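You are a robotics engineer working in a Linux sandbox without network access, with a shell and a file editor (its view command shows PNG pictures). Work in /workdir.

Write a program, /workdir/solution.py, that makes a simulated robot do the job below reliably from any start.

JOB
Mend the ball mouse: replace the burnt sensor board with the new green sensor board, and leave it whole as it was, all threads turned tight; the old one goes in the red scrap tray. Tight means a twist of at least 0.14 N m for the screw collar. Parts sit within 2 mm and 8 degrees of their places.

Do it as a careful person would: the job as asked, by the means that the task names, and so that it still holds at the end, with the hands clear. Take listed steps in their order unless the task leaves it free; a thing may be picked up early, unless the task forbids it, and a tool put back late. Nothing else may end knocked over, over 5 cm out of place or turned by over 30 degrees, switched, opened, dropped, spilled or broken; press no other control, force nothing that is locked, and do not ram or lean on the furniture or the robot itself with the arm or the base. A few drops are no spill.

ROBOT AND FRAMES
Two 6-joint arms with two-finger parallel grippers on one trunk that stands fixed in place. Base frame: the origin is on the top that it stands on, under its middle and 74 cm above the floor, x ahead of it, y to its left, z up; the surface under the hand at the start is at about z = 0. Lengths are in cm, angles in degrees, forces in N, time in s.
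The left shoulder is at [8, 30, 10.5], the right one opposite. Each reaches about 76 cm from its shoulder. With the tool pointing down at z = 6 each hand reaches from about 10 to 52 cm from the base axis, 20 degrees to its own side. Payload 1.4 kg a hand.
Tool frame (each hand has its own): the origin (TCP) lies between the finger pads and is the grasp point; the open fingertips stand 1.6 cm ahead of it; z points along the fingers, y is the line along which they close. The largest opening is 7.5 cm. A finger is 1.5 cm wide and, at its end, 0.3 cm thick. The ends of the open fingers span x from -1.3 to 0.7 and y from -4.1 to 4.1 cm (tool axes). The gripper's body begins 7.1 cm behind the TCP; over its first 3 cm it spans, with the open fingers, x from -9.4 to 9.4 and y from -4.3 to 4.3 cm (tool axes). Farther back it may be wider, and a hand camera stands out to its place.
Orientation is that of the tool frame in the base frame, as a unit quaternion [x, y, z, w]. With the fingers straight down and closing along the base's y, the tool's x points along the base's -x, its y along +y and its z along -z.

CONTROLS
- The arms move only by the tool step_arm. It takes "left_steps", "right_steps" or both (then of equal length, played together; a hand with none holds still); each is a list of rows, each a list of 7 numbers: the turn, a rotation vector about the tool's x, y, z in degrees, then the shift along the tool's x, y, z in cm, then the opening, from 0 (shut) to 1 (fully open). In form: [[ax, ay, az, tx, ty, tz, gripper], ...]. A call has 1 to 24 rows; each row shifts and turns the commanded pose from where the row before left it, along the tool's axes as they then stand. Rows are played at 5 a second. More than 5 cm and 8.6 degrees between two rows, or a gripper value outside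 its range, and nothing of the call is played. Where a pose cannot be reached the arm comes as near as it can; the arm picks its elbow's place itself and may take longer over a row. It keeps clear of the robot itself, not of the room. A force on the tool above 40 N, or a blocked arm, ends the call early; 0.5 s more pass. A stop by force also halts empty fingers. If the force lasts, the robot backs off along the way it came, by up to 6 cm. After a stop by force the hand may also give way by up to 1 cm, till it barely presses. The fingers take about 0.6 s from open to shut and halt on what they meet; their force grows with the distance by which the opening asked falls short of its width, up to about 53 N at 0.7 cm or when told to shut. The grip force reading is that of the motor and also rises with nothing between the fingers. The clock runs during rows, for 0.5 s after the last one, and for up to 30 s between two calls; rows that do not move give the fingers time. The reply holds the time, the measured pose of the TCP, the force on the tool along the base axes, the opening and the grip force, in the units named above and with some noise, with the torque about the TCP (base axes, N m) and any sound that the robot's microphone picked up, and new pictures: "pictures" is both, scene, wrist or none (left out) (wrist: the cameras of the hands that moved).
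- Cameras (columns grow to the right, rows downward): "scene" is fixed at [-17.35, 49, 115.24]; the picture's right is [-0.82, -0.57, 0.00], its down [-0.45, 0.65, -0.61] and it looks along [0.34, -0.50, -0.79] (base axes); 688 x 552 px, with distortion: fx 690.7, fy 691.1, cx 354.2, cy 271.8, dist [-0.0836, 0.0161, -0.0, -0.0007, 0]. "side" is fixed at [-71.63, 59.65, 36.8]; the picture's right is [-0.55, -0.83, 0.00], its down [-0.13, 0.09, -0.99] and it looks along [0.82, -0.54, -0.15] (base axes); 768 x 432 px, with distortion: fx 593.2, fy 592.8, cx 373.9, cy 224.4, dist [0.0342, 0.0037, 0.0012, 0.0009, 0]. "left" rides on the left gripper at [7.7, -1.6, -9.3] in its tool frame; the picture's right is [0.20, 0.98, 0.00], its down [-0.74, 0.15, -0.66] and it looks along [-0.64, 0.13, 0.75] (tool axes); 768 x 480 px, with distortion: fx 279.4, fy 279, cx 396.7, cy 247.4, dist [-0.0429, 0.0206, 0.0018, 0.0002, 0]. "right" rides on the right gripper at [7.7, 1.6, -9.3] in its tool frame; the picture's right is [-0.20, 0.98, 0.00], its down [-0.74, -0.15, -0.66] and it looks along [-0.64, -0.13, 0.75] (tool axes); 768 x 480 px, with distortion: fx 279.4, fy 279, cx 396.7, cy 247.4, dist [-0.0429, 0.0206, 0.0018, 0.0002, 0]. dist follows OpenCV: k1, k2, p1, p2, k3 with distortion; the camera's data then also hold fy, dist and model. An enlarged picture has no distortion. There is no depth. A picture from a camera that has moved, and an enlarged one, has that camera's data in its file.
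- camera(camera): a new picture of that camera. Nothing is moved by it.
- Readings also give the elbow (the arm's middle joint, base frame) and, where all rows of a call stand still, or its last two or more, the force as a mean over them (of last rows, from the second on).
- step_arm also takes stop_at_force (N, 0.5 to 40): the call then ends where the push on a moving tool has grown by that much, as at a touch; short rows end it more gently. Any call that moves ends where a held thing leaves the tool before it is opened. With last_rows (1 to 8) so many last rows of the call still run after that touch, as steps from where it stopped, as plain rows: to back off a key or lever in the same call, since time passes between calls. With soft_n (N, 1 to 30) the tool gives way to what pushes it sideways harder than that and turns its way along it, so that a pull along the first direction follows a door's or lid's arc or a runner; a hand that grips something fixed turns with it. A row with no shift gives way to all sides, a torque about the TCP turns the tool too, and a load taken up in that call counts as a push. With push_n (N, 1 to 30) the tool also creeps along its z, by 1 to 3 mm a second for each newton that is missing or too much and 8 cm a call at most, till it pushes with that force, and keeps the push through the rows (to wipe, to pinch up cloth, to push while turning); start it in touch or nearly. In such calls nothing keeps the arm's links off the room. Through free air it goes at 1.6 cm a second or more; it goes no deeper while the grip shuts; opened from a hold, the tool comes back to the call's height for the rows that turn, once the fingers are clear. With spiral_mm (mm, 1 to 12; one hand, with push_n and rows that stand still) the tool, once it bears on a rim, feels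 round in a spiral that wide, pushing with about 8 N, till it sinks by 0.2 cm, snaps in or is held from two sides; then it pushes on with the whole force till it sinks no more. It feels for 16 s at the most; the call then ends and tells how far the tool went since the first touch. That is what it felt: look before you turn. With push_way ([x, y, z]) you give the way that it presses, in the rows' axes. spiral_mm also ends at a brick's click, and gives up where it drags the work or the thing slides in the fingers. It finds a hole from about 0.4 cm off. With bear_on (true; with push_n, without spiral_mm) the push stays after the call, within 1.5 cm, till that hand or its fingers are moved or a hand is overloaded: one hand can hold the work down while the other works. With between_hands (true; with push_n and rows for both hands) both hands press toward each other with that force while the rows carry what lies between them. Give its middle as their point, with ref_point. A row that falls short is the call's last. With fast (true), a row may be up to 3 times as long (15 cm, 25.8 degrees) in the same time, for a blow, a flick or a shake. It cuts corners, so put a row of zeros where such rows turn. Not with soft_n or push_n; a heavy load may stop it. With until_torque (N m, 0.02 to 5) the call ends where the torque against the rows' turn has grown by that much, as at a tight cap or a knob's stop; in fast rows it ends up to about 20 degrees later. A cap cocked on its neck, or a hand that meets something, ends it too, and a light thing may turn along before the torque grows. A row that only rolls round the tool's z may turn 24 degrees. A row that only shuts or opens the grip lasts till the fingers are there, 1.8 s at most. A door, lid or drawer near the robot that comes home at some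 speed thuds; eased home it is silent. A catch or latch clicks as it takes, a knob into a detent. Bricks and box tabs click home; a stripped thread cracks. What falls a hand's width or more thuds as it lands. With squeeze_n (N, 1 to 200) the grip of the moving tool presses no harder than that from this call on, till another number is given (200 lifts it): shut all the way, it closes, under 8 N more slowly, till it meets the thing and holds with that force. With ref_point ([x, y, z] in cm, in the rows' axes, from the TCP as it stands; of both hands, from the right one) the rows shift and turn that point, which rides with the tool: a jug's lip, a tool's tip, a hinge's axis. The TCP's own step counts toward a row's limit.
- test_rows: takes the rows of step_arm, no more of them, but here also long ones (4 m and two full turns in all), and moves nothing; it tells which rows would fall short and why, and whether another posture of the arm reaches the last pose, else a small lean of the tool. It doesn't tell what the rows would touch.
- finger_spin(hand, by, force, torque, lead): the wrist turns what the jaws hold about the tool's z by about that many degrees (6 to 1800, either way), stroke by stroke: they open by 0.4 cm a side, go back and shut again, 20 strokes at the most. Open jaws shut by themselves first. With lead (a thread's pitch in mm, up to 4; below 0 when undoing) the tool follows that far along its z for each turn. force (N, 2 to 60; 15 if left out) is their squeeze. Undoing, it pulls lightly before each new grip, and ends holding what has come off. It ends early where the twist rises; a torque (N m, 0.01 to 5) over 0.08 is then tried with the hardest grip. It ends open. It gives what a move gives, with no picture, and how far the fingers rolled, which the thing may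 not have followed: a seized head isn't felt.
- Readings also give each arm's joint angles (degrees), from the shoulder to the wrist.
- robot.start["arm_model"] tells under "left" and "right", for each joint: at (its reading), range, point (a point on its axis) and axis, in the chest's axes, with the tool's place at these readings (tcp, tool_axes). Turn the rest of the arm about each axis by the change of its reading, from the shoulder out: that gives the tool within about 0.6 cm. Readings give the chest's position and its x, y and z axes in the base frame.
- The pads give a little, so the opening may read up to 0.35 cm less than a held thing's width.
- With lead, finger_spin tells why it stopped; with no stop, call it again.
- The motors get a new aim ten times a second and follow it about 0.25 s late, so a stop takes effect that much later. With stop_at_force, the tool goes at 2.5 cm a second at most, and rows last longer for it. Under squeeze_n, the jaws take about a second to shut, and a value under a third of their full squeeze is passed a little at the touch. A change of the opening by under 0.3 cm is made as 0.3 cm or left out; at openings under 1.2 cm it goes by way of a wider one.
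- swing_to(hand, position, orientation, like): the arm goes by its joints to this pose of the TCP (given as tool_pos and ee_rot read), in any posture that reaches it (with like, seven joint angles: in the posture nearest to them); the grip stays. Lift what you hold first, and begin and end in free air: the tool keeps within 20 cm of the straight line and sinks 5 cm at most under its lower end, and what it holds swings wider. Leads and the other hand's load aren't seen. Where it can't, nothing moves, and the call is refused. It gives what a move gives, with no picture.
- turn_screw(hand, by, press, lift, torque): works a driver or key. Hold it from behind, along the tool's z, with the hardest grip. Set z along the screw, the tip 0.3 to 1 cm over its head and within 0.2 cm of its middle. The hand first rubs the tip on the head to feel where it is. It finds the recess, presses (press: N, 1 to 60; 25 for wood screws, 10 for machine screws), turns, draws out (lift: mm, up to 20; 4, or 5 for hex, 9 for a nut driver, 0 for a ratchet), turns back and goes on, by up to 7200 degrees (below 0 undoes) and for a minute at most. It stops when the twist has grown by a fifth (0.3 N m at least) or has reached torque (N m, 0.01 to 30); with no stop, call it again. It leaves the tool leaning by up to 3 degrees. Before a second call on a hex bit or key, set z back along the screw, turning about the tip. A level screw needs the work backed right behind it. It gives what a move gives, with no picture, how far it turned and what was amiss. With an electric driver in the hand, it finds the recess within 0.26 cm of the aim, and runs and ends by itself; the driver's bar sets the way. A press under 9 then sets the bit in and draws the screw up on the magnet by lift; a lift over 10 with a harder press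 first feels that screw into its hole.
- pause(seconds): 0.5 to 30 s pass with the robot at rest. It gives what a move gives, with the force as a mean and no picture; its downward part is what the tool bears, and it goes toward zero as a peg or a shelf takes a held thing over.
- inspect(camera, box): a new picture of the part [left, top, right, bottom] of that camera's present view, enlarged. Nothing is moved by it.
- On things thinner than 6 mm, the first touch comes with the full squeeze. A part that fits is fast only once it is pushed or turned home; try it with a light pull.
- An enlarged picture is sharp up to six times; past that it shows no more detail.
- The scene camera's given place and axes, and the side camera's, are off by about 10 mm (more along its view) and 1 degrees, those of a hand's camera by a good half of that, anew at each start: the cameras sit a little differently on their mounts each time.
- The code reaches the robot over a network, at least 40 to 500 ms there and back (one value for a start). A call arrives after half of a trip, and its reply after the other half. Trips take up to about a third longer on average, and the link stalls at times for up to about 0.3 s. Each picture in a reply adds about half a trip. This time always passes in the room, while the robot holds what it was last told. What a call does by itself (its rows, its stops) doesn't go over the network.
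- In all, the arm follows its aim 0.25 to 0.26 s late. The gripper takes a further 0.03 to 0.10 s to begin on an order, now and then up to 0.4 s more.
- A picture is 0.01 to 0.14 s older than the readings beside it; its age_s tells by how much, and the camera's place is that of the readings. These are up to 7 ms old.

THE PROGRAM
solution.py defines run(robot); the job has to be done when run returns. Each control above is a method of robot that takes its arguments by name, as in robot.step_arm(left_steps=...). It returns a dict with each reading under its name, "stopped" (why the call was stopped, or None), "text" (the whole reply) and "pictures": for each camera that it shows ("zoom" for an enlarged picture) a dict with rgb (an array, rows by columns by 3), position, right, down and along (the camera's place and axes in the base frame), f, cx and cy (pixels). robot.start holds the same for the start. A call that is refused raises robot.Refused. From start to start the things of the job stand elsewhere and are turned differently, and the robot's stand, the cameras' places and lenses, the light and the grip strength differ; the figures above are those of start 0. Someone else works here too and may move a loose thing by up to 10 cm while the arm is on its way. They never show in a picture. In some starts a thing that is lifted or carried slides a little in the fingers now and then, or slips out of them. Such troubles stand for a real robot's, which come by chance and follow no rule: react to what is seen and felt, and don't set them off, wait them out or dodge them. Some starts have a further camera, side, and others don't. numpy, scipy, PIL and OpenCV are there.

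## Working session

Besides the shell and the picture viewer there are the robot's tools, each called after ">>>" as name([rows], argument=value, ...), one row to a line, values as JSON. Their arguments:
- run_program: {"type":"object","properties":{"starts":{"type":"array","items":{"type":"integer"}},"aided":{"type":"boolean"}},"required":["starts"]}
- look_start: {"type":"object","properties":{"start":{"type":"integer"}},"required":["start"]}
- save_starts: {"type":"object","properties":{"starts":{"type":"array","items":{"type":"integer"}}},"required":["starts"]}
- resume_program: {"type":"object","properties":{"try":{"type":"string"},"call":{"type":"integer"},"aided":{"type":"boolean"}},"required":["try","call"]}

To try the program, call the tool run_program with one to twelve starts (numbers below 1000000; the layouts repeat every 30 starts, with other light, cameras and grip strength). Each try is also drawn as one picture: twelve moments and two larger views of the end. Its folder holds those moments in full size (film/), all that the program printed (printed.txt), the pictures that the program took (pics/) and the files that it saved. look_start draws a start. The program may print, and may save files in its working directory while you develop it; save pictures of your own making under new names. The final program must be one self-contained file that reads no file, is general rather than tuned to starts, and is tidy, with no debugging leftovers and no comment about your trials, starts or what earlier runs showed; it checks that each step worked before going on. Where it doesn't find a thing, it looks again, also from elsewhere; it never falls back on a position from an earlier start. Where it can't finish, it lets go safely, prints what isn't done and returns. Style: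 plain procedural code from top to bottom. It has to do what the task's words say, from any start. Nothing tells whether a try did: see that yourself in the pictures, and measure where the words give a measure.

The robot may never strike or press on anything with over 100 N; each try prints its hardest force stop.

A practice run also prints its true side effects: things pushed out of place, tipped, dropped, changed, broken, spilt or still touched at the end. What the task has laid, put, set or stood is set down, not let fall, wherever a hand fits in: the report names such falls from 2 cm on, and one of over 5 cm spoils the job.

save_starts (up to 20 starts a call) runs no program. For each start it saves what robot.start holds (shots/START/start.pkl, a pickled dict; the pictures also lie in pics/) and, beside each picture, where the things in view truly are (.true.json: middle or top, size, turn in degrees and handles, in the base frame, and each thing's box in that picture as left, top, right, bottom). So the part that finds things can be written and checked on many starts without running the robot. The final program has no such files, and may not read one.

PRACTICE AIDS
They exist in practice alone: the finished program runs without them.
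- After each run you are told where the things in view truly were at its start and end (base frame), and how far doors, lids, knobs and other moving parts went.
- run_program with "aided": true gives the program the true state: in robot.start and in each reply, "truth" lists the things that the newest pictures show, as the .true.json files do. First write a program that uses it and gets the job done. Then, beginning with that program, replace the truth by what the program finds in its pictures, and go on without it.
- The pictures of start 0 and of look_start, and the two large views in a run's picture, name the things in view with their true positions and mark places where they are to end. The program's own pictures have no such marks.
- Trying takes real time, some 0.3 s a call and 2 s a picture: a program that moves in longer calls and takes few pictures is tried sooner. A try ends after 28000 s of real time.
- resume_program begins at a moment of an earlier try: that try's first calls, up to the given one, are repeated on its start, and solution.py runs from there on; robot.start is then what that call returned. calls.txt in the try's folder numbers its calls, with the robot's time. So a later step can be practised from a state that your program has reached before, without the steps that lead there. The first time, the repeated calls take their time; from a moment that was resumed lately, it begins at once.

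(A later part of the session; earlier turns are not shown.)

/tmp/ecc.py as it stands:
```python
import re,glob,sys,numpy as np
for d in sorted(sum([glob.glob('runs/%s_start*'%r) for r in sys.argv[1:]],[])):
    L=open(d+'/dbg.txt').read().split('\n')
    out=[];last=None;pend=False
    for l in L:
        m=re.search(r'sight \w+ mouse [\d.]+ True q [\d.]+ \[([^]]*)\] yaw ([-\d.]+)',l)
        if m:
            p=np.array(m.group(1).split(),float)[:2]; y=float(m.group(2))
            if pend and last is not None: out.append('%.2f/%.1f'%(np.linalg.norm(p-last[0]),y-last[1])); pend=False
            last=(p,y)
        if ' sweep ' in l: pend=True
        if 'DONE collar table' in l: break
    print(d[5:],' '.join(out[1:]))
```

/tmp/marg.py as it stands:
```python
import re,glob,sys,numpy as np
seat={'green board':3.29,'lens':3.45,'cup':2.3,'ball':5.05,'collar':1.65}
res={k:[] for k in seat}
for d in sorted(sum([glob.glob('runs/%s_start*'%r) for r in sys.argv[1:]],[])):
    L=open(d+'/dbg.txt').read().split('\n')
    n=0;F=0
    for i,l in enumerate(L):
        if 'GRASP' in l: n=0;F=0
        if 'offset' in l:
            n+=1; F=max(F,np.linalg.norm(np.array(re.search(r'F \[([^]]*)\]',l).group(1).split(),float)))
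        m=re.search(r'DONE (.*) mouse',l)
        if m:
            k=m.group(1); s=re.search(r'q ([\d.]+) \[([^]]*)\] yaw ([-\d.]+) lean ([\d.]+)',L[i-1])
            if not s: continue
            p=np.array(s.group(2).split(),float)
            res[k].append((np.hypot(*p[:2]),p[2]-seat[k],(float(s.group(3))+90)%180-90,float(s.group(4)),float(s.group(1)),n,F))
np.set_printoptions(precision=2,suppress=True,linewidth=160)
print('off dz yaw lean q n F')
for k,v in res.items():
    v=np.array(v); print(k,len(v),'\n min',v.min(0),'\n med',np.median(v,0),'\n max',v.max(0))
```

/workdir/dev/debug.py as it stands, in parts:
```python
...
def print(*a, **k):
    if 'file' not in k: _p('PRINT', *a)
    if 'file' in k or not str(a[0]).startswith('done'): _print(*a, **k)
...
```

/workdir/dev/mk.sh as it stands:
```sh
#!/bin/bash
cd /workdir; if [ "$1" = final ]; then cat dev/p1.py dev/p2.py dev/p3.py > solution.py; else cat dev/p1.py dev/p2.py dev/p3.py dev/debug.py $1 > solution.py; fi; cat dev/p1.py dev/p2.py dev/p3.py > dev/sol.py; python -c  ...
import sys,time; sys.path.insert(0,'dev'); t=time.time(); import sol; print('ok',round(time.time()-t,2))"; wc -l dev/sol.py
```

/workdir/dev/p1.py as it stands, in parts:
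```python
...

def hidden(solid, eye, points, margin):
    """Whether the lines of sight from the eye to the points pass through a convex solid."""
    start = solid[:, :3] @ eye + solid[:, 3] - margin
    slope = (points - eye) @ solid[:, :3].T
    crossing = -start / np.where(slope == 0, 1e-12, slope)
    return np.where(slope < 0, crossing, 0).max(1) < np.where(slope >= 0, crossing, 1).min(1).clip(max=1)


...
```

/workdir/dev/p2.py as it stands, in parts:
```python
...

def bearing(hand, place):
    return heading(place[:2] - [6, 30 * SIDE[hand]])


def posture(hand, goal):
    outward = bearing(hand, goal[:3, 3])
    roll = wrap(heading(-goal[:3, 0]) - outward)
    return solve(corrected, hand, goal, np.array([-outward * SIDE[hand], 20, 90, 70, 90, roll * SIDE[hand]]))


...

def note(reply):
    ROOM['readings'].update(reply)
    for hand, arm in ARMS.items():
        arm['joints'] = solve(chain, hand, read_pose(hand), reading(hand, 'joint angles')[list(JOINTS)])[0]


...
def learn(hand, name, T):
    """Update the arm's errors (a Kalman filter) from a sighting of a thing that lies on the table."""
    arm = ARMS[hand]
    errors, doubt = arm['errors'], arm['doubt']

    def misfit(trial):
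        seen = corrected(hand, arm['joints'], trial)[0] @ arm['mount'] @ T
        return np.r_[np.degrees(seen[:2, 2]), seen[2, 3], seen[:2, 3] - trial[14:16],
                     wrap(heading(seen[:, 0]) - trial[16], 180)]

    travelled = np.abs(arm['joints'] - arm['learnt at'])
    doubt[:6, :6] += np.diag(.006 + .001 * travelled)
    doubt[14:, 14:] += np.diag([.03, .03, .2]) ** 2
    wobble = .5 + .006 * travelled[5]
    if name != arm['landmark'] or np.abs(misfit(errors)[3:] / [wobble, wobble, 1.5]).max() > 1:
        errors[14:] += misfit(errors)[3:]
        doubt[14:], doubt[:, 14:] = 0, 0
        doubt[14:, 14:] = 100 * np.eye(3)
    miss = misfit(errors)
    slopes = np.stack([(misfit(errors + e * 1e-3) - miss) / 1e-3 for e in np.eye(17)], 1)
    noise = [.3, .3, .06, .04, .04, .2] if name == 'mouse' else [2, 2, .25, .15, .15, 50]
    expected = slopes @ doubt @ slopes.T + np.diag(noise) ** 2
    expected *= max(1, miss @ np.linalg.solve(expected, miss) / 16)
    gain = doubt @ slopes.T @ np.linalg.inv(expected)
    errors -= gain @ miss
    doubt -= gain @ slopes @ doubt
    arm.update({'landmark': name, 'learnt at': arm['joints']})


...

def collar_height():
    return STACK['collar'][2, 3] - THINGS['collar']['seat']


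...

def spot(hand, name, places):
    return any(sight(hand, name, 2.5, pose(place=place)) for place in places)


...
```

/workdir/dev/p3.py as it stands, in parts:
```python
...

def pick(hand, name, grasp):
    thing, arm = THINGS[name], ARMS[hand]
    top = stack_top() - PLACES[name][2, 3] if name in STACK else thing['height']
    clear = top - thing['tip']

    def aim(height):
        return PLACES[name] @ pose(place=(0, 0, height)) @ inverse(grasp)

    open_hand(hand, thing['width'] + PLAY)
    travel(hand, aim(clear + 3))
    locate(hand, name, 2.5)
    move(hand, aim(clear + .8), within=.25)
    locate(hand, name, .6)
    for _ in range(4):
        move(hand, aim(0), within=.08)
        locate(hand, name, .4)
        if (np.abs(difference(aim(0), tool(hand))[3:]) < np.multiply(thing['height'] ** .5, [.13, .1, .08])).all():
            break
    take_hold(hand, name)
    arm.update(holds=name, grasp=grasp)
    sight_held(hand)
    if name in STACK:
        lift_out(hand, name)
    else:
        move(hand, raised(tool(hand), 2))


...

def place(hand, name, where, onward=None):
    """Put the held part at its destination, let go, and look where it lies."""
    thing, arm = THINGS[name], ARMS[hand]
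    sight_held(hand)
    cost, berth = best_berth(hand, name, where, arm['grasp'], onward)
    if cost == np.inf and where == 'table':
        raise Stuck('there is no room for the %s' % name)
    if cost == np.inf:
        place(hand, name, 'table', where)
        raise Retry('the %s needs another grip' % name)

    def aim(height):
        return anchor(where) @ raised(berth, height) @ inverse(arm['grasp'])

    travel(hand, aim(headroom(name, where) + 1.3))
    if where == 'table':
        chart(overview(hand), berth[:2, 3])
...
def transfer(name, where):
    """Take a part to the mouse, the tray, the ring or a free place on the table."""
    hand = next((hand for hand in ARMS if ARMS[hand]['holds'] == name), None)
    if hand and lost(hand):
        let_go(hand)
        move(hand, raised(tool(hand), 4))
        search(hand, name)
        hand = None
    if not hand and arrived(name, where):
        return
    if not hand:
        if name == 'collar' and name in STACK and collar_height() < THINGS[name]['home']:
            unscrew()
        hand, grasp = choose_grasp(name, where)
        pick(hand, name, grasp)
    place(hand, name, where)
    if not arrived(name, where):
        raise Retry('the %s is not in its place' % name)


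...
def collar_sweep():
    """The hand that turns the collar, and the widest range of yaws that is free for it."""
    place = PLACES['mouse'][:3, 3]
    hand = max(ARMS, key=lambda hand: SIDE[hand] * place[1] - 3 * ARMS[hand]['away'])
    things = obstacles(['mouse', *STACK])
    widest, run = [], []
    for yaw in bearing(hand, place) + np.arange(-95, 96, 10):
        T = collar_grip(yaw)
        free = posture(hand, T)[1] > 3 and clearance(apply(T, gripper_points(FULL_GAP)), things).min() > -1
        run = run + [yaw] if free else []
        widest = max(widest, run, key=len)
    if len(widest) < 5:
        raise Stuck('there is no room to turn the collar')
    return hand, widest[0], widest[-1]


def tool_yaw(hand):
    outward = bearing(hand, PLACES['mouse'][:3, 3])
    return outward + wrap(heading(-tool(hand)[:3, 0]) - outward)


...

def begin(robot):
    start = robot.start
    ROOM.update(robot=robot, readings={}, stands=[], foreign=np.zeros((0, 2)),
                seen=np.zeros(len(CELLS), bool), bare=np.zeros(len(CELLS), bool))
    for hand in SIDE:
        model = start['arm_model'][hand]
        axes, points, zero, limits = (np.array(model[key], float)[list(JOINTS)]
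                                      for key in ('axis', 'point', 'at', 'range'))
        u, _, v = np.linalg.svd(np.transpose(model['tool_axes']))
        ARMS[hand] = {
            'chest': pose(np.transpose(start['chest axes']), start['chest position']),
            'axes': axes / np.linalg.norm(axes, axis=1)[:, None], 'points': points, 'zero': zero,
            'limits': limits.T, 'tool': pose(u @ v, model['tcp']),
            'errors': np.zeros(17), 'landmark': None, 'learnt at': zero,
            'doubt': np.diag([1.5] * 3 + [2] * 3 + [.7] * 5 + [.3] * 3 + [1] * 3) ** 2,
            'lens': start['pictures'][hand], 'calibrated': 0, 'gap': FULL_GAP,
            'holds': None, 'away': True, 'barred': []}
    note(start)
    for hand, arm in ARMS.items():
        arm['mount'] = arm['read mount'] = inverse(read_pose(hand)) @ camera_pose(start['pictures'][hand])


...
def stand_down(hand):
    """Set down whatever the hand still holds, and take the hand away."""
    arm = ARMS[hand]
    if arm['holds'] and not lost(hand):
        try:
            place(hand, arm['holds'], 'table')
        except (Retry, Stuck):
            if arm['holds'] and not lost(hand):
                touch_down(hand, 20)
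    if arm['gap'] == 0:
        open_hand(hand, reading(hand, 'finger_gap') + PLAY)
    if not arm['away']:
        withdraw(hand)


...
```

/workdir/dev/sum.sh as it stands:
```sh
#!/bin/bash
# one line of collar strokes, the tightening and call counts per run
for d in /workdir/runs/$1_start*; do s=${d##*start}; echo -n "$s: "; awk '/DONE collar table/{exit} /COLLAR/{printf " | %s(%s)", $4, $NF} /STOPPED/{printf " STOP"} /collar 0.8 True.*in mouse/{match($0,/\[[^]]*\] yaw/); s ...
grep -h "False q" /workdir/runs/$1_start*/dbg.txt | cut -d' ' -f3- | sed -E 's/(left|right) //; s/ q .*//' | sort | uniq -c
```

>>> run_program(starts=[119,104,124,125,126,127,128,129,135,136,137,138])

```text
start 119: the program ran to its end; ended at 713 s after 694 calls; force stops 0; side effects: none; picture: runs/030_start119/film.png
truly, at the start (base frame, cm): green sensor board middle [35.4, 24.3, 1.6], turned -86.0 degrees; red ball middle [30.8, 1.0, 6.7], turned -90.0 degrees; screw collar middle [30.8, 1.0, 4.6], turned -90.0 degrees; red scrap tray top [25.2, -23.0, 0.4], turned -56.0 degrees; sensor rest middle [35.4, 24.3, 0.6], turned -86.0 degrees; ball ring middle [28.8, 20.0, 0.3], turned -90.0 degrees; scrap tray middle [25.2, -23.0, 1.4], turned -56.0 degrees; leaflet middle [59.0, -11.0, 13.3], turned -79.0 degrees; volume knob middle [33.8, 54.5, 0.8], turned -90.0 degrees; thumb nut middle [40.8, 58.5, 0.6], turned -90.0 degrees; mouse base middle [30.8, 1.0, 1.9], turned -90.0 degrees; black ball seat middle [26.3, -69.0, 1.1], turned -94.0 degrees
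truly, at the end (base frame, cm): green sensor board middle [30.7, 0.9, 3.7], turned -89.0 degrees; yellow lens middle [30.7, 0.8, 4.0], turned -89.0 degrees; bearing cup middle [30.7, 0.9, 4.2], turned -88.0 degrees; red ball middle [30.7, 0.9, 6.7], turned -88.0 degrees; screw collar middle [30.7, 0.9, 4.6], turned -53.0 degrees; burnt sensor board middle [25.3, -22.8, 0.8], turned 93.0 degrees; red scrap tray top [25.2, -23.0, 0.4], turned -56.0 degrees; scrap tray middle [25.2, -23.0, 1.4], turned -56.0 degrees; ball ring middle [28.7, 20.0, 0.3], turned -90.0 degrees; sensor rest middle [35.4, 24.3, 0.6], turned -86.0 degrees; volume knob middle [33.8, 54.5, 0.8], turned -90.0 degrees; thumb nut middle [40.8, 58.5, 0.6], turned -90.0 degrees; mouse base middle [30.7, 0.9, 1.9], turned -89.0 degrees; black ball seat middle [26.3, -69.0, 1.1], turned -94.0 degrees; screw vial middle [16.8, -69.0, 2.0], turned -84.0 degrees; leaflet middle [59.0, -11.0, 13.3], turned -79.0 degrees
real time 1039 cpu 47

start 104: the program ran to its end; ended at 608 s after 659 calls; force stops 0; side effects: none; picture: runs/030_start104/film.png
truly, at the start (base frame, cm): green sensor board middle [39.6, 18.6, 1.6], turned -64.0 degrees; red ball middle [30.8, 1.0, 6.7], turned -90.0 degrees; screw collar middle [30.8, 1.0, 4.6], turned -90.0 degrees; red scrap tray top [27.5, -24.2, 0.4], turned -109.0 degrees; sensor rest middle [39.6, 18.6, 0.6], turned -64.0 degrees; scrap tray middle [27.5, -24.2, 1.4], turned -109.0 degrees; ball ring middle [28.8, 20.0, 0.3], turned -90.0 degrees; volume knob middle [33.8, 54.5, 0.8], turned -90.0 degrees; thumb nut middle [40.8, 58.5, 0.6], turned -90.0 degrees; mouse base middle [30.8, 1.0, 1.9], turned -90.0 degrees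; leaflet middle [58.0, 2.2, 13.3], turned -85.0 degrees
truly, at the end (base frame, cm): green sensor board middle [30.7, 0.9, 3.7], turned -89.0 degrees; yellow lens middle [30.7, 0.9, 4.0], turned -89.0 degrees; bearing cup middle [30.7, 0.9, 4.2], turned -97.0 degrees; red ball middle [30.7, 0.9, 6.7], turned -100.0 degrees; screw collar middle [30.7, 0.9, 4.6], turned -48.0 degrees; burnt sensor board middle [27.4, -24.1, 0.8], turned 101.0 degrees; red scrap tray top [27.5, -24.2, 0.4], turned -109.0 degrees; scrap tray middle [27.5, -24.2, 1.4], turned -109.0 degrees; ball ring middle [28.7, 20.0, 0.3], turned -90.0 degrees; sensor rest middle [39.6, 18.6, 0.6], turned -64.0 degrees; volume knob middle [33.8, 54.5, 0.8], turned -90.0 degrees; thumb nut middle [40.8, 58.5, 0.6], turned -90.0 degrees; mouse base middle [30.7, 0.9, 1.9], turned -89.0 degrees; black ball seat middle [26.3, -69.0, 1.1], turned -94.0 degrees; leaflet middle [58.0, 2.2, 13.3], turned -85.0 degrees
real time 941 cpu 48

start 124: the program ran to its end; ended at 654 s after 688 calls; force stops 0; side effects: none; picture: runs/030_start124/film.png
truly, at the start (base frame, cm): green sensor board middle [46.2, 22.0, 1.6], turned -64.0 degrees; red ball middle [30.8, 1.0, 6.7], turned -90.0 degrees; screw collar middle [30.8, 1.0, 4.6], turned -90.0 degrees; red scrap tray top [35.1, -19.1, 0.4], turned -89.0 degrees; sensor rest middle [46.2, 22.0, 0.6], turned -64.0 degrees; scrap tray middle [35.1, -19.1, 1.4], turned -89.0 degrees; ball ring middle [28.8, 20.0, 0.3], turned -90.0 degrees; volume knob middle [33.8, 54.5, 0.8], turned -90.0 degrees; leaflet middle [59.0, -5.5, 13.3], turned -101.0 degrees; thumb nut middle [40.8, 58.5, 0.6], turned -90.0 degrees; mouse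 base middle [30.8, 1.0, 1.9], turned -90.0 degrees
truly, at the end (base frame, cm): green sensor board middle [30.8, 1.0, 3.7], turned -89.0 degrees; yellow lens middle [30.9, 1.1, 4.0], turned -89.0 degrees; bearing cup middle [30.8, 1.0, 4.2], turned -122.0 degrees; red ball middle [30.8, 1.0, 6.7], turned -60.0 degrees; screw collar middle [30.8, 1.0, 4.6], turned 92.0 degrees; burnt sensor board middle [35.1, -19.4, 0.8], turned -60.0 degrees; red scrap tray top [35.1, -19.1, 0.4], turned -89.0 degrees; ball ring middle [28.8, 20.0, 0.3], turned -90.0 degrees; scrap tray middle [35.1, -19.1, 1.4], turned -89.0 degrees; sensor rest middle [46.2, 22.0, 0.6], turned -64.0 degrees; mouse base middle [30.8, 1.0, 1.9], turned -90.0 degrees; black ball seat middle [26.3, -69.0, 1.1], turned -94.0 degrees; leaflet middle [59.0, -5.5, 13.3], turned -101.0 degrees
real time 976 cpu 48

start 125: the program ran to its end; ended at 626 s after 597 calls; force stops 0; side effects: none; picture: runs/030_start125/film.png
truly, at the start (base frame, cm): green sensor board middle [36.7, 11.1, 1.6], turned -98.0 degrees; red ball middle [30.8, -4.0, 6.7], turned -90.0 degrees; screw collar middle [30.8, -4.0, 4.6], turned -90.0 degrees; red scrap tray top [39.2, -23.2, 0.4], turned -64.0 degrees; scrap tray middle [39.2, -23.2, 1.4], turned -64.0 degrees; ball ring middle [28.8, 15.0, 0.3], turned -90.0 degrees; sensor rest middle [36.7, 11.1, 0.6], turned -98.0 degrees; volume knob middle [33.8, 49.5, 0.8], turned -90.0 degrees; thumb nut middle [40.8, 53.5, 0.6], turned -90.0 degrees; mouse base middle [30.8, -4.0, 1.9], turned -90.0 degrees; leaflet middle [58.2, -0.5, 13.3], turned -88.0 degrees; switch plate middle [40.3, 73.5, 1.4], turned -90.0 degrees
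truly, at the end (base frame, cm): yellow lens middle [31.1, -4.1, 4.0], turned -88.0 degrees; bearing cup middle [31.0, -4.2, 4.2], turned -88.0 degrees; red ball middle [31.0, -4.2, 6.7], turned -88.0 degrees; screw collar middle [31.0, -4.2, 4.6], turned -53.0 degrees; burnt sensor board middle [39.3, -23.3, 0.8], turned 86.0 degrees; red scrap tray top [39.2, -23.2, 0.4], turned -64.0 degrees; scrap tray middle [39.2, -23.2, 1.4], turned -64.0 degrees; sensor rest middle [36.7, 11.1, 0.6], turned -98.0 degrees; mouse base middle [31.0, -4.2, 1.9], turned -87.0 degrees; black ball seat middle [26.3, -74.0, 1.1], turned -94.0 degrees; screw vial middle [16.8, -74.0, 2.0], turned -84.0 degrees
real time 905 cpu 45

start 126: the program ran to its end; ended at 743 s after 696 calls; force stops 0; side effects: none; picture: runs/030_start126/film.png
truly, at the start (base frame, cm): green sensor board middle [38.6, 23.3, 1.6], turned -96.0 degrees; red ball middle [25.8, 6.0, 6.7], turned -90.0 degrees; screw collar middle [25.8, 6.0, 4.6], turned -90.0 degrees; red scrap tray top [29.9, -16.3, 0.4], turned -58.0 degrees; sensor rest middle [38.6, 23.3, 0.6], turned -96.0 degrees; ball ring middle [23.8, 25.0, 0.3], turned -90.0 degrees; scrap tray middle [29.9, -16.3, 1.4], turned -58.0 degrees; leaflet middle [56.3, 7.1, 13.3], turned -96.0 degrees; mouse base middle [25.8, 6.0, 1.9], turned -90.0 degrees; volume knob middle [28.8, 59.5, 0.8], turned -90.0 degrees; thumb nut middle [35.8, 63.5, 0.6], turned -90.0 degrees; black ball seat middle [21.3, -64.0, 1.1], turned -94.0 degrees
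truly, at the end (base frame, cm): green sensor board middle [25.8, 6.0, 3.7], turned -89.0 degrees; yellow lens middle [25.8, 6.0, 4.0], turned -89.0 degrees; red ball middle [25.8, 6.0, 6.7], turned -120.0 degrees; screw collar middle [25.8, 6.0, 4.6], turned -165.0 degrees; burnt sensor board middle [29.6, -16.3, 0.8], turned 122.0 degrees; red scrap tray top [29.9, -16.3, 0.4], turned -58.0 degrees; ball ring middle [23.8, 25.0, 0.3], turned -90.0 degrees; scrap tray middle [29.9, -16.3, 1.4], turned -58.0 degrees; sensor rest middle [38.6, 23.3, 0.6], turned -96.0 degrees; volume knob middle [28.8, 59.5, 0.8], turned -90.0 degrees; mouse base middle [25.8, 6.0, 1.9], turned -90.0 degrees; black ball seat middle [21.3, -64.0, 1.1], turned -94.0 degrees; screw vial middle [11.8, -64.0, 2.0], turned -84.0 degrees; leaflet middle [56.3, 7.1, 13.3], turned -96.0 degrees
real time 1082 cpu 49

start 127: the program ran to its end; ended at 724 s after 699 calls; force stops 0; side effects: none; picture: runs/030_start127/film.png
truly, at the start (base frame, cm): green sensor board middle [35.4, 22.7, 1.6], turned -114.0 degrees; red ball middle [30.8, 11.0, 6.7], turned -90.0 degrees; screw collar middle [30.8, 11.0, 4.6], turned -90.0 degrees; red scrap tray top [27.5, -13.2, 0.4], turned -113.0 degrees; sensor rest middle [35.4, 22.7, 0.6], turned -114.0 degrees; ball ring middle [28.8, 30.0, 0.3], turned -90.0 degrees; mouse base middle [30.8, 11.0, 1.9], turned -90.0 degrees; scrap tray middle [27.5, -13.2, 1.4], turned -113.0 degrees; leaflet middle [56.6, 4.1, 13.3], turned -85.0 degrees; black ball seat middle [26.3, -59.0, 1.1], turned -94.0 degrees; volume knob middle [33.8, 64.5, 0.8], turned -90.0 degrees; thumb nut middle [40.8, 68.5, 0.6], turned -90.0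 degrees
truly, at the end (base frame, cm): green sensor board middle [30.8, 10.9, 3.7], turned -90.0 degrees; yellow lens middle [30.9, 10.9, 4.0], turned -90.0 degrees; bearing cup middle [30.8, 10.9, 4.2], turned 92.0 degrees; red ball middle [30.8, 10.9, 6.7], turned -87.0 degrees; screw collar middle [30.8, 11.0, 4.6], turned 160.0 degrees; burnt sensor board middle [27.4, -13.4, 0.8], turned -143.0 degrees; red scrap tray top [27.5, -13.2, 0.4], turned -113.0 degrees; ball ring middle [28.7, 30.0, 0.3], turned -90.0 degrees; sensor rest middle [35.4, 22.7, 0.6], turned -114.0 degrees; scrap tray middle [27.5, -13.2, 1.4], turned -113.0 degrees; mouse base middle [30.8, 11.0, 1.9], turned -90.0 degrees; black ball seat middle [26.3, -59.0, 1.1], turned -94.0 degrees; screw vial middle [16.8, -59.0, 2.0], turned -84.0 degrees; volume knob middle [33.8, 64.5, 0.8], turned -90.0 degrees; thumb nut middle [40.8, 68.5, 0.6], turned -90.0 degrees; leaflet middle [56.6, 4.1, 13.3], turned -85.0 degrees
real time 1026 cpu 47

start 128: the program ran to its end; ended at 750 s after 671 calls; force stops 0; side effects: none; picture: runs/030_start128/film.png
truly, at the start (base frame, cm): green sensor board middle [39.8, 17.3, 1.6], turned -75.0 degrees; red ball middle [30.8, 1.0, 6.7], turned -90.0 degrees; screw collar middle [30.8, 1.0, 4.6], turned -90.0 degrees; red scrap tray top [40.1, -18.9, 0.4], turned -59.0 degrees; scrap tray middle [40.1, -18.9, 1.4], turned -59.0 degrees; sensor rest middle [39.8, 17.3, 0.6], turned -75.0 degrees; ball ring middle [28.8, 20.0, 0.3], turned -90.0 degrees; leaflet middle [56.4, 11.1, 13.3], turned -88.0 degrees; volume knob middle [33.8, 54.5, 0.8], turned -90.0 degrees; thumb nut middle [40.8, 58.5, 0.6], turned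 -90.0 degrees; mouse base middle [30.8, 1.0, 1.9], turned -90.0 degrees; black ball seat middle [26.3, -69.0, 1.1], turned -94.0 degrees
truly, at the end (base frame, cm): green sensor board middle [30.8, 1.0, 3.7], turned -91.0 degrees; bearing cup middle [30.8, 1.1, 4.2], turned -89.0 degrees; red ball middle [30.8, 1.1, 6.7], turned -89.0 degrees; screw collar middle [30.8, 1.0, 4.6], turned -48.0 degrees; burnt sensor board middle [40.2, -19.1, 0.8], turned -59.0 degrees; red scrap tray top [40.1, -18.9, 0.4], turned -59.0 degrees; ball ring middle [28.8, 20.0, 0.3], turned -90.0 degrees; scrap tray middle [40.1, -18.9, 1.4], turned -59.0 degrees; sensor rest middle [39.8, 17.3, 0.6], turned -75.0 degrees; volume knob middle [33.8, 54.5, 0.8], turned -90.0 degrees; thumb nut middle [40.8, 58.5, 0.6], turned -90.0 degrees; mouse base middle [30.8, 1.0, 1.9], turned -90.0 degrees; leaflet middle [56.4, 11.1, 13.3], turned -88.0 degrees; black ball seat middle [26.3, -69.0, 1.1], turned -94.0 degrees; screw vial middle [16.8, -69.0, 2.0], turned -84.0 degrees
real time 1089 cpu 47

start 129: the program ran to its end; ended at 578 s after 614 calls; force stops 0; side effects: none; picture: runs/030_start129/film.png
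truly, at the start (base frame, cm): green sensor board middle [37.9, 19.2, 1.6], turned -103.0 degrees; red ball middle [30.8, -4.0, 6.7], turned -90.0 degrees; screw collar middle [30.8, -4.0, 4.6], turned -90.0 degrees; red scrap tray top [26.7, -24.6, 0.4], turned -51.0 degrees; sensor rest middle [37.9, 19.2, 0.6], turned -103.0 degrees; scrap tray middle [26.7, -24.6, 1.4], turned -51.0 degrees; ball ring middle [28.8, 15.0, 0.3], turned -90.0 degrees; volume knob middle [33.8, 49.5, 0.8], turned -90.0 degrees; thumb nut middle [40.8, 53.5, 0.6], turned -90.0 degrees; mouse base middle [30.8, -4.0, 1.9], turned -90.0 degrees; leaflet middle [58.5, -3.2, 13.3], turned -85.0 degrees
truly, at the end (base frame, cm): green sensor board middle [30.9, -4.1, 3.7], turned -88.0 degrees; yellow lens middle [30.9, -4.1, 4.0], turned -88.0 degrees; bearing cup middle [30.9, -4.1, 4.2], turned -49.0 degrees; red ball middle [30.9, -4.1, 6.7], turned 92.0 degrees; screw collar middle [31.0, -4.1, 4.6], turned -171.0 degrees; burnt sensor board middle [26.6, -24.7, 0.8], turned 129.0 degrees; red scrap tray top [26.7, -24.6, 0.4], turned -51.0 degrees; scrap tray middle [26.7, -24.6, 1.4], turned -51.0 degrees; volume knob middle [33.8, 49.5, 0.8], turned -90.0 degrees; ball ring middle [28.7, 15.1, 0.3], turned -90.0 degrees; sensor rest middle [37.9, 19.2, 0.6], turned -103.0 degrees; thumb nut middle [40.8, 53.5, 0.6], turned -90.0 degrees; mouse base middle [31.0, -4.1, 1.9], turned -88.0 degrees; black ball seat middle [26.3, -74.0, 1.1], turned -94.0 degrees; screw vial middle [16.8, -74.0, 2.0], turned -84.0 degrees; leaflet middle [58.5, -3.2, 13.3], turned -85.0 degrees
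once more: the cup was not where it was expected
real time 912 cpu 46

start 135: the program ran to its end; ended at 617 s after 642 calls; force stops 0; side effects: none; picture: runs/030_start135/film.png
truly, at the start (base frame, cm): green sensor board middle [35.5, 19.3, 1.6], turned -91.0 degrees; red ball middle [30.8, 6.0, 6.7], turned -90.0 degrees; screw collar middle [30.8, 6.0, 4.6], turned -90.0 degrees; red scrap tray top [26.5, -15.9, 0.4], turned -79.0 degrees; sensor rest middle [35.5, 19.3, 0.6], turned -91.0 degrees; ball ring middle [28.8, 25.0, 0.3], turned -90.0 degrees; scrap tray middle [26.5, -15.9, 1.4], turned -79.0 degrees; mouse base middle [30.8, 6.0, 1.9], turned -90.0 degrees; leaflet middle [57.1, 7.5, 13.3], turned -97.0 degrees; volume knob middle [33.8, 59.5, 0.8], turned -90.0 degrees; thumb nut middle [40.8, 63.5, 0.6], turned -90.0 degrees
truly, at the end (base frame, cm): green sensor board middle [30.7, 6.0, 3.7], turned -89.0 degrees; yellow lens middle [30.7, 5.9, 4.0], turned -89.0 degrees; bearing cup middle [30.8, 6.0, 4.2], turned -89.0 degrees; red ball middle [30.8, 6.0, 6.7], turned -109.0 degrees; screw collar middle [30.7, 6.0, 4.6], turned -50.0 degrees; burnt sensor board middle [26.4, -15.9, 0.8], turned 101.0 degrees; red scrap tray top [26.5, -15.9, 0.4], turned -79.0 degrees; ball ring middle [28.7, 25.0, 0.3], turned -90.0 degrees; sensor rest middle [35.5, 19.3, 0.6], turned -91.0 degrees; scrap tray middle [26.5, -15.9, 1.4], turned -79.0 degrees; mouse base middle [30.7, 6.0, 1.9], turned -89.0 degrees; volume knob middle [33.8, 59.5, 0.8], turned -90.0 degrees; black ball seat middle [26.3, -64.0, 1.1], turned -94.0 degrees; screw vial middle [16.8, -64.0, 2.0], turned -84.0 degrees; leaflet middle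 [57.1, 7.5, 13.3], turned -97.0 degrees
real time 966 cpu 46

start 136: the program ran to its end; ended at 827 s after 639 calls; force stops 0; side effects: none; picture: runs/030_start136/film.png
truly, at the start (base frame, cm): green sensor board middle [31.8, 31.1, 1.6], turned -80.0 degrees; red ball middle [25.8, 6.0, 6.7], turned -90.0 degrees; screw collar middle [25.8, 6.0, 4.6], turned -90.0 degrees; red scrap tray top [24.4, -19.2, 0.4], turned -121.0 degrees; sensor rest middle [31.8, 31.1, 0.6], turned -80.0 degrees; ball ring middle [23.8, 25.0, 0.3], turned -90.0 degrees; scrap tray middle [24.4, -19.2, 1.4], turned -121.0 degrees; leaflet middle [50.0, 7.7, 13.3], turned -93.0 degrees; mouse base middle [25.8, 6.0, 1.9], turned -90.0 degrees
truly, at the end (base frame, cm): green sensor board middle [25.7, 5.9, 3.7], turned -91.0 degrees; yellow lens middle [25.7, 5.9, 4.0], turned -91.0 degrees; bearing cup middle [25.7, 5.9, 4.2], turned -120.0 degrees; red ball middle [25.7, 5.9, 6.7], turned 93.0 degrees; screw collar middle [25.7, 5.9, 4.6], turned -52.0 degrees; burnt sensor board middle [24.7, -19.3, 0.8], turned -61.0 degrees; red scrap tray top [24.4, -19.2, 0.4], turned -121.0 degrees; sensor rest middle [31.8, 31.1, 0.6], turned -80.0 degrees; ball ring middle [23.9, 24.9, 0.3], turned -90.0 degrees; scrap tray middle [24.4, -19.2, 1.4], turned -121.0 degrees; mouse base middle [25.7, 5.9, 1.9], turned -90.0 degrees; volume knob middle [28.8, 59.5, 0.8], turned -90.0 degrees; black ball seat middle [21.3, -64.0, 1.1], turned -94.0 degrees; leaflet middle [50.0, 7.7, 13.3], turned -93.0 degrees; thumb nut middle [35.8, 63.5, 0.6], turned -90.0 degrees; screw vial middle [11.8, -64.0, 2.0], turned -84.0 degrees
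real time 1115 cpu 46

start 137: the program ran to its end; ended at 653 s after 631 calls; force stops 0; side effects: none; picture: runs/030_start137/film.png
truly, at the start (base frame, cm): green sensor board middle [38.3, 23.0, 1.6], turned -100.0 degrees; red ball middle [30.8, 1.0, 6.7], turned -90.0 degrees; screw collar middle [30.8, 1.0, 4.6], turned -90.0 degrees; red scrap tray top [28.3, -23.1, 0.4], turned -72.0 degrees; sensor rest middle [38.3, 23.0, 0.6], turned -100.0 degrees; scrap tray middle [28.3, -23.1, 1.4], turned -72.0 degrees; ball ring middle [28.8, 20.0, 0.3], turned -90.0 degrees; volume knob middle [33.8, 54.5, 0.8], turned -90.0 degrees; leaflet middle [57.6, -4.8, 13.3], turned -98.0 degrees; thumb nut middle [40.8, 58.5, 0.6], turned -90.0 degrees; mouse base middle [30.8, 1.0, 1.9], turned -90.0 degrees; black ball seat middle [26.3, -69.0, 1.1], turned -94.0 degrees
truly, at the end (base frame, cm): green sensor board middle [30.7, 0.9, 3.7], turned -90.0 degrees; bearing cup middle [30.7, 0.9, 4.2], turned -89.0 degrees; red ball middle [30.7, 0.9, 6.7], turned -118.0 degrees; screw collar middle [30.7, 0.9, 4.6], turned -26.0 degrees; burnt sensor board middle [28.1, -23.3, 0.8], turned -73.0 degrees; red scrap tray top [28.3, -23.1, 0.4], turned -72.0 degrees; scrap tray middle [28.3, -23.1, 1.4], turned -72.0 degrees; ball ring middle [28.8, 20.0, 0.3], turned -90.0 degrees; sensor rest middle [38.3, 23.0, 0.6], turned -100.0 degrees; volume knob middle [33.8, 54.5, 0.8], turned -90.0 degrees; thumb nut middle [40.8, 58.5, 0.6], turned -90.0 degrees; mouse base middle [30.7, 0.9, 1.9], turned -90.0 degrees; black ball seat middle [26.3, -69.0, 1.1], turned -94.0 degrees; leaflet middle [57.6, -4.8, 13.3], turned -98.0 degrees
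real time 979 cpu 45

start 138: the program ran to its end; ended at 706 s after 631 calls; force stops 0; side effects: none; picture: runs/030_start138/film.png
truly, at the start (base frame, cm): green sensor board middle [38.4, 4.9, 1.6], turned -61.0 degrees; red ball middle [30.8, -9.0, 6.7], turned -90.0 degrees; screw collar middle [30.8, -9.0, 4.6], turned -90.0 degrees; red scrap tray top [35.1, -37.4, 0.4], turned -64.0 degrees; scrap tray middle [35.1, -37.4, 1.4], turned -64.0 degrees; volume knob middle [33.8, 44.5, 0.8], turned -90.0 degrees; thumb nut middle [40.8, 48.5, 0.6], turned -90.0 degrees; leaflet middle [58.5, -13.6, 13.3], turned -101.0 degrees; mouse base middle [30.8, -9.0, 1.9], turned -90.0 degrees; ball ring middle [28.8, 10.0, 0.3], turned -90.0 degrees; sensor rest middle [38.4, 4.9, 0.6], turned -61.0 degrees; switch plate middle [40.3, 68.5, 1.4], turned -90.0 degrees; plate rest middle [40.3, 68.5, 0.6], turned -90.0 degrees
truly, at the end (base frame, cm): green sensor board middle [30.8, -9.0, 3.7], turned -90.0 degrees; red ball middle [30.8, -9.0, 6.7], turned 91.0 degrees; screw collar middle [30.9, -9.1, 4.6], turned -52.0 degrees; burnt sensor board middle [34.9, -37.7, 0.8], turned -94.0 degrees; red scrap tray top [35.1, -37.4, 0.4], turned -64.0 degrees; scrap tray middle [35.1, -37.4, 1.4], turned -64.0 degrees; volume knob middle [33.8, 44.5, 0.8], turned -90.0 degrees; thumb nut middle [40.8, 48.5, 0.6], turned -90.0 degrees; ball ring middle [28.8, 10.0, 0.3], turned -90.0 degrees; mouse base middle [30.9, -9.1, 1.9], turned -90.0 degrees; sensor rest middle [38.4, 4.9, 0.6], turned -61.0 degrees; leaflet middle [58.5, -13.6, 13.3], turned -101.0 degrees; switch plate middle [40.3, 68.5, 1.4], turned -90.0 degrees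; plate rest middle [40.3, 68.5, 0.6], turned -90.0 degrees
real time 1044 cpu 48
```

```bash
cd /workdir; dev/sum.sh 030 | cut -c1-170; python /tmp/ecc.py 030; python /tmp/marg.py 030; grep -h "TIGHTEN T" runs/030*/dbg.txt | sed -E 's/.*limit ([0-9.]+).* +([-0-9.]+) *\]/\1 \2/' | xargs
```

```text
104:  | -0.001(95.2) 0.10 | 0.093(92.1) 0.23 | 0.202(92.2) 0.30 | 0.315(92.1) 0.84 0.38  || drag 0.01 tq 0.49] -0.001 92.9
119:  | -0.006(-94.2) 0.12 | 0.111(-91.7) 0.25 | 0.221(-90.8) 0.32 | 0.317(-90.7) 0.75 0.38  || drag 0.03 tq 0.54] -0.003 -91.1
124:  | 0.036(-90.6) 0.11 | 0.114(-89.0) 0.22 | 0.248(-88.8) 0.33 | 0.343(-88.6) 0.63 0.41  || drag 0.00 tq 0.43] 0.009 -89.5
125:  | -0.005(-88.4) 0.11 | 0.111(-89.0) 0.20 | 0.213(-89.1) 0.32 | 0.340(-89.1) 0.63 0.39  || drag 0.06 tq 0.41] 0.016 -86.6
126:  | -0.000(89.6) 0.11 | 0.109(89.7) 0.22 | 0.206(89.8) 0.33 | 0.336(89.8) 0.78 0.40  || drag 0.07 tq 0.43] -0.003 89.9
127:  | -0.004(-91.2) 0.10 | 0.112(-89.3) 0.20 | 0.216(-89.3) 0.33 | 0.320(-89.2) 0.70 0.42  || drag 0.00 tq 0.34] -0.004 -89.3
128:  | 0.005(90.6) 0.11 | 0.115(90.7) 0.22 | 0.223(90.7) 0.33 | 0.320(90.6) 0.87 0.40  || drag 0.06 tq 0.46] 0.000 90.3
129:  | -0.001(-88.0) 0.09 | 0.056(-88.4) 0.20 | 0.213(-88.4) 0.31 | 0.324(-88.6) 0.47 0.51 0.84 0.37  || drag 0.05 tq 0.44] 0.006 -86.4
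135:  | 0.003(-87.8) 0.11 | 0.113(-89.5) 0.22 | 0.216(-89.5) 0.32 | 0.330(-89.4) 0.72 0.38  || drag 0.02 tq 0.42] 0.030 -88.8
136:  | -0.005(-90.0) 0.11 | 0.120(-89.8) 0.22 | 0.223(-89.9) 0.33 | 0.325(-89.8) 0.80 0.37  || drag 0.00 tq 0.42] -0.007 -90.2
137:  | 0.042(88.7) 0.11 | 0.110(89.4) 0.22 | 0.219(89.6) 0.32 | 0.321(89.8) 0.68 0.42  || drag 0.09 tq 0.49] -0.030 89.6
138:  | 0.007(-87.4) 0.10 | 0.109(-87.6) 0.22 | 0.215(-87.6) 0.32 | 0.332(-87.5) 0.58 0.42  || drag 0.01 tq 0.35] 0.010 -87.8
      1 sight cup 2.5 False
      1 sight cup 4.0 False
      8 sight green board 2.5 False
      5 sight mouse 2.5 False
      9 sight ring 2.5 False
030_start104 0.03/0.0 0.01/0.0 0.01/-0.1
030_start119 0.29/0.1 0.03/0.3 0.04/0.1
030_start124 0.02/0.2 0.01/0.0 0.02/0.1
030_start125 0.01/-0.3 0.01/-0.1 0.00/-0.1
030_start126 0.06/-0.1 0.04/0.0 0.04/-0.1
030_start127 0.08/0.0 0.06/0.0 0.01/0.0
030_start128 0.01/0.0 0.01/0.0 0.02/-0.1
030_start129 0.02/-0.2 0.00/-0.1 0.01/-0.1
030_start135 0.03/-0.2 0.03/0.0 0.01/0.0
030_start136 0.00/0.0 0.00/0.0 0.03/0.0
030_start137 0.10/0.2 0.03/0.2 0.02/0.1
030_start138 0.04/0.1 0.01/-0.1 0.01/-0.1
off dz yaw lean q n F
green board 12 
 min [ 0.01 -0.02 -0.2   0.1   0.82  8.    3.48] 
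 med [ 0.04 -0.01  0.1   0.3   0.89 11.    6.18] 
 max [ 0.06  0.02  0.3   0.7   0.92 20.    8.62]
lens 12 
 min [ 0.01 -0.01 -0.3   0.4   0.97 10.    3.24] 
 med [ 0.05  0.03  0.1   0.6   0.99 13.5   5.39] 
 max [ 0.13  0.04  0.5   0.7   1.   30.    8.01]
cup 12 
 min [  0.02  -0.04 -60.     0.     0.86  12.     2.83] 
 med [ 0.06 -0.01  0.    0.1   0.91 19.5   4.6 ] 
 max [ 0.09  0.03 60.    0.3   0.95 33.    7.14]
ball 12 
 min [  0.03  -0.31 -30.     0.     0.88   0.     0.  ] 
 med [ 0.08 -0.07  0.    0.    0.93  0.    0.  ] 
 max [ 0.21  0.04 30.    0.    0.99  0.    0.  ]
collar 12 
 min [  0.01   0.36 -30.     0.1    0.79  20.     4.61] 
 med [ 0.02  0.41  0.    0.2   0.89 25.5   6.6 ] 
 max [ 0.1   0.44 60.    0.4   0.93 36.    8.14]
0.01 0.49 0.03 0.54 0.00 0.43 0.06 0.41 0.07 0.43 0.00 0.34 0.06 0.46 0.05 0.44 0.02 0.42 0.00 0.42 0.09 0.49 0.01 0.35
```

```bash
cd /workdir && grep -h "once more" runs/0{1[5-9],2[0-3],27,28,30}_start*/printed.txt | sort | uniq -c | sort -rn; ls -d runs/0{1[5-9],2[0-3],27,28,30}_start* | wc -l; cat > /tmp/unused.py <<'EOF'
import ast,collections,re
src=open('/workdir/dev/sol.py').read(); t=ast.parse(src)
loads=collections.Counter(n.id for n in ast.walk(t) if isinstance(n,ast.Name) and isinstance(n.ctx,ast.Load))
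for n in t.body:
    names=[n.name] if isinstance(n,(ast.FunctionDef,ast.ClassDef)) else [x.id for tg in getattr(n,'targets',[]) for x in ast.walk(tg) if isinstance(x,ast.Name)]
    for k in names:
        if not loads[k]: print('unused global',k)
glob={n.name for n in t.body if isinstance(n,ast.FunctionDef)}
for f in ast.walk(t):
    if isinstance(f,ast.FunctionDef):
        st={x.id for x in ast.walk(f) if isinstance(x,ast.Name) and isinstance(x.ctx,ast.Store)}|{a.arg for a in f.args.args}
        ld={x.id for x in ast.walk(f) if isinstance(x,ast.Name) and isinstance(x.ctx,ast.Load)}
        if st-ld-{'_'}: print(f.name,'unused',st-ld-{'_'})
        if st&glob: print(f.name,'shadows',st&glob)
print(sum(1 for n in t.body if isinstance(n,ast.FunctionDef) and not ast.get_docstring(n)),'without docstring of',len(glob))
EOF
python /tmp/unused.py
```

```text
      6 once more: the place for the collar is taken
      2 once more: the left hand met something
      2 once more: the cup was not where it was expected
      2 once more: the collar does not go in
      1 once more: the ring was not at its place
      1 once more: the mouse was not where it was expected
      1 once more: the mouse was not at its place
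      1 once more: the green board slipped out
      1 once more: the collar was not where it was expected
      1 once more: the collar was not at its place
      1 once more: the burnt board slipped out
      1 once more: a place is out of reach
79
pose shadows {'place'}
hidden shadows {'eye'}
bearing shadows {'place'}
patches shadows {'place'}
spot shadows {'place'}
search shadows {'place'}
best_berth shadows {'place'}
collar_sweep shadows {'place', 'run'}
45 without docstring of 112
```

```bash
cd /workdir && python - <<'EOF'
def sub(f, a, b, n=1):
    s=open(f).read()
    assert s.count(a)==n, (f,a,s.count(a))
    open(f,'w').write(s.replace(a,b))
sub('dev/p3.py',"def place(hand, name, where, onward=None):","def put_down(hand, name, where, onward=None):")
sub('dev/p3.py',"        place(hand, name, 'table', where)","        put_down(hand, name, 'table', where)")
sub('dev/p3.py',"    place(hand, name, where)\n","    put_down(hand, name, where)\n")
sub('dev/p3.py',"            place(hand, arm['holds'], 'table')","            put_down(hand, arm['holds'], 'table')")
sub('dev/p3.py',"    widest, run = [], []","    widest, stretch = [], []")
sub('dev/p3.py',"        run = run + [yaw] if free else []\n        widest = max(widest, run, key=len)","        stretch = stretch + [yaw] if free else []\n        widest = max(widest, stretch, key=len)")
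sub('dev/p1.py','''def hidden(solid, eye, points, margin):
    """Whether the lines of sight from the eye to the points pass through a convex solid."""
    start = solid[:, :3] @ eye + solid[:, 3] - margin
    slope = (points - eye) @ solid[:, :3].T
''','''def hidden(solid, viewpoint, points, margin):
    """Whether the lines of sight from the viewpoint to the points pass through a convex solid."""
    start = solid[:, :3] @ viewpoint + solid[:, 3] - margin
    slope = (points - viewpoint) @ solid[:, :3].T
''')
sub('dev/p2.py',"""    wobble = .5 + .006 * travelled[5]
    if name != arm['landmark'] or np.abs(misfit(errors)[3:] / [wobble, wobble, 1.5]).max() > 1:
""","""    wobble = .5 + .006 * travelled[5]    # a roll of the wrist may shift the tool unnoticed
    landmark_moved = np.abs(misfit(errors)[3:] / [wobble, wobble, 1.5]).max() > 1
    if landmark_moved or name != arm['landmark']:
""")
# a few missing docstrings on the main steps
sub('dev/p3.py',"def pick(hand, name, grasp):\n","def pick(hand, name, grasp):\n    \"\"\"Close in on a part by sight, grip it and lift it clear.\"\"\"\n")
sub('dev/p3.py',"def begin(robot):\n","def begin(robot):\n    \"\"\"Take each arm's model, camera and readings from the start.\"\"\"\n")
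sub('dev/p3.py',"def tool_yaw(hand):\n","def tool_yaw(hand):\n    \"\"\"The tool's yaw, counted so that it does not wrap within the wrist's range.\"\"\"\n")
sub('dev/p2.py',"def bearing(hand, place):\n","def bearing(hand, place):\n    \"\"\"The heading of a place from the hand's shoulder.\"\"\"\n")
sub('dev/p2.py',"def posture(hand, goal):\n","def posture(hand, goal):\n    \"\"\"The joint angles, elbow up, that put the tool at the goal, and their slack to the limits.\"\"\"\n")
sub('dev/p2.py',"def collar_height():\n","def collar_height():\n    \"\"\"How far the collar stands above its seat.\"\"\"\n")
sub('dev/p2.py',"def spot(hand, name, places):\n","def spot(hand, name, places):\n    \"\"\"Whether the thing shows at one of these places; if so, its pose is recorded.\"\"\"\n")
sub('dev/p2.py',"def note(reply):\n","def note(reply):\n    \"\"\"Keep a reply's readings, and the joint angles that match its tool poses.\"\"\"\n")
EOF
dev/mk.sh final; python /tmp/unused.py; awk 'length>120{print FILENAME": "FNR}' solution.py; grep -nE "open\(|pickle|truth|debug|trial |start [0-9]|TODO" solution.py; grep -n "#" solution.py | cut -c1-140; md5sum solution.py
```

```text
ok 0.31
1388 dev/sol.py
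unused global run
37 without docstring of 112
355:        trial = pose(place=middle * (depth - 1)) @ spun(T, yaw)
20:# ---------------------------------------------------------------- geometry
117:# ---------------------------------------------------------------- the things
119:# An edge is (points, colour weights): the weighted colour rises across it, going outward.
120:# Points that lie in one plane are a line on the thing; others stand for their silhouette.
136:# radius, height: bulk.  colour, area: its patch in a picture (cm2).  keyed: its yaw matters.
137:# turns: how freely a fit may turn it about x, y and z.  margin: what a picture shows round it.
138:# sure: the share of its edges that a picture has to show when it is sought.
139:# seat: height of its foot in the mouse; home: how far above that it counts as seated.
140:# ledges: heights over the seat at which it has to pass an edge.
141:# width, tip, squeeze: the grip's width, the height of the fingertips over its foot, and the force.
174:# The parts' bodies, each of which may hide those before it.
182:PLAY = 1.2     # how much wider than a part the fingers open
184:THREAD = .4    # how far the collar rises before it comes off
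185:TIGHT = .31    # the twist (N m) that only the collar's seat can give
193:ROOM = {}      # the robot, its readings, and which cells of the table were seen and are bare
194:ARMS = {}      # for each hand: its kinematics, errors, camera and what it holds
195:PLACES = {}    # for each thing: its pose as last seen
196:STACK = {}     # for each part in the mouse: its pose in the mouse's frame
212:# ---------------------------------------------------------------- outlines in pictures
390:# ---------------------------------------------------------------- the arms
600:# ---------------------------------------------------------------- seeing
670:    wobble = .5 + .006 * travelled[5]    # a roll of the wrist may shift the tool unnoticed
895:# ---------------------------------------------------------------- picking and placing
1182:# ---------------------------------------------------------------- the screw collar
1315:# ---------------------------------------------------------------- the job
3101396877cd6dd97ddddec7f6d072b0  solution.py
```

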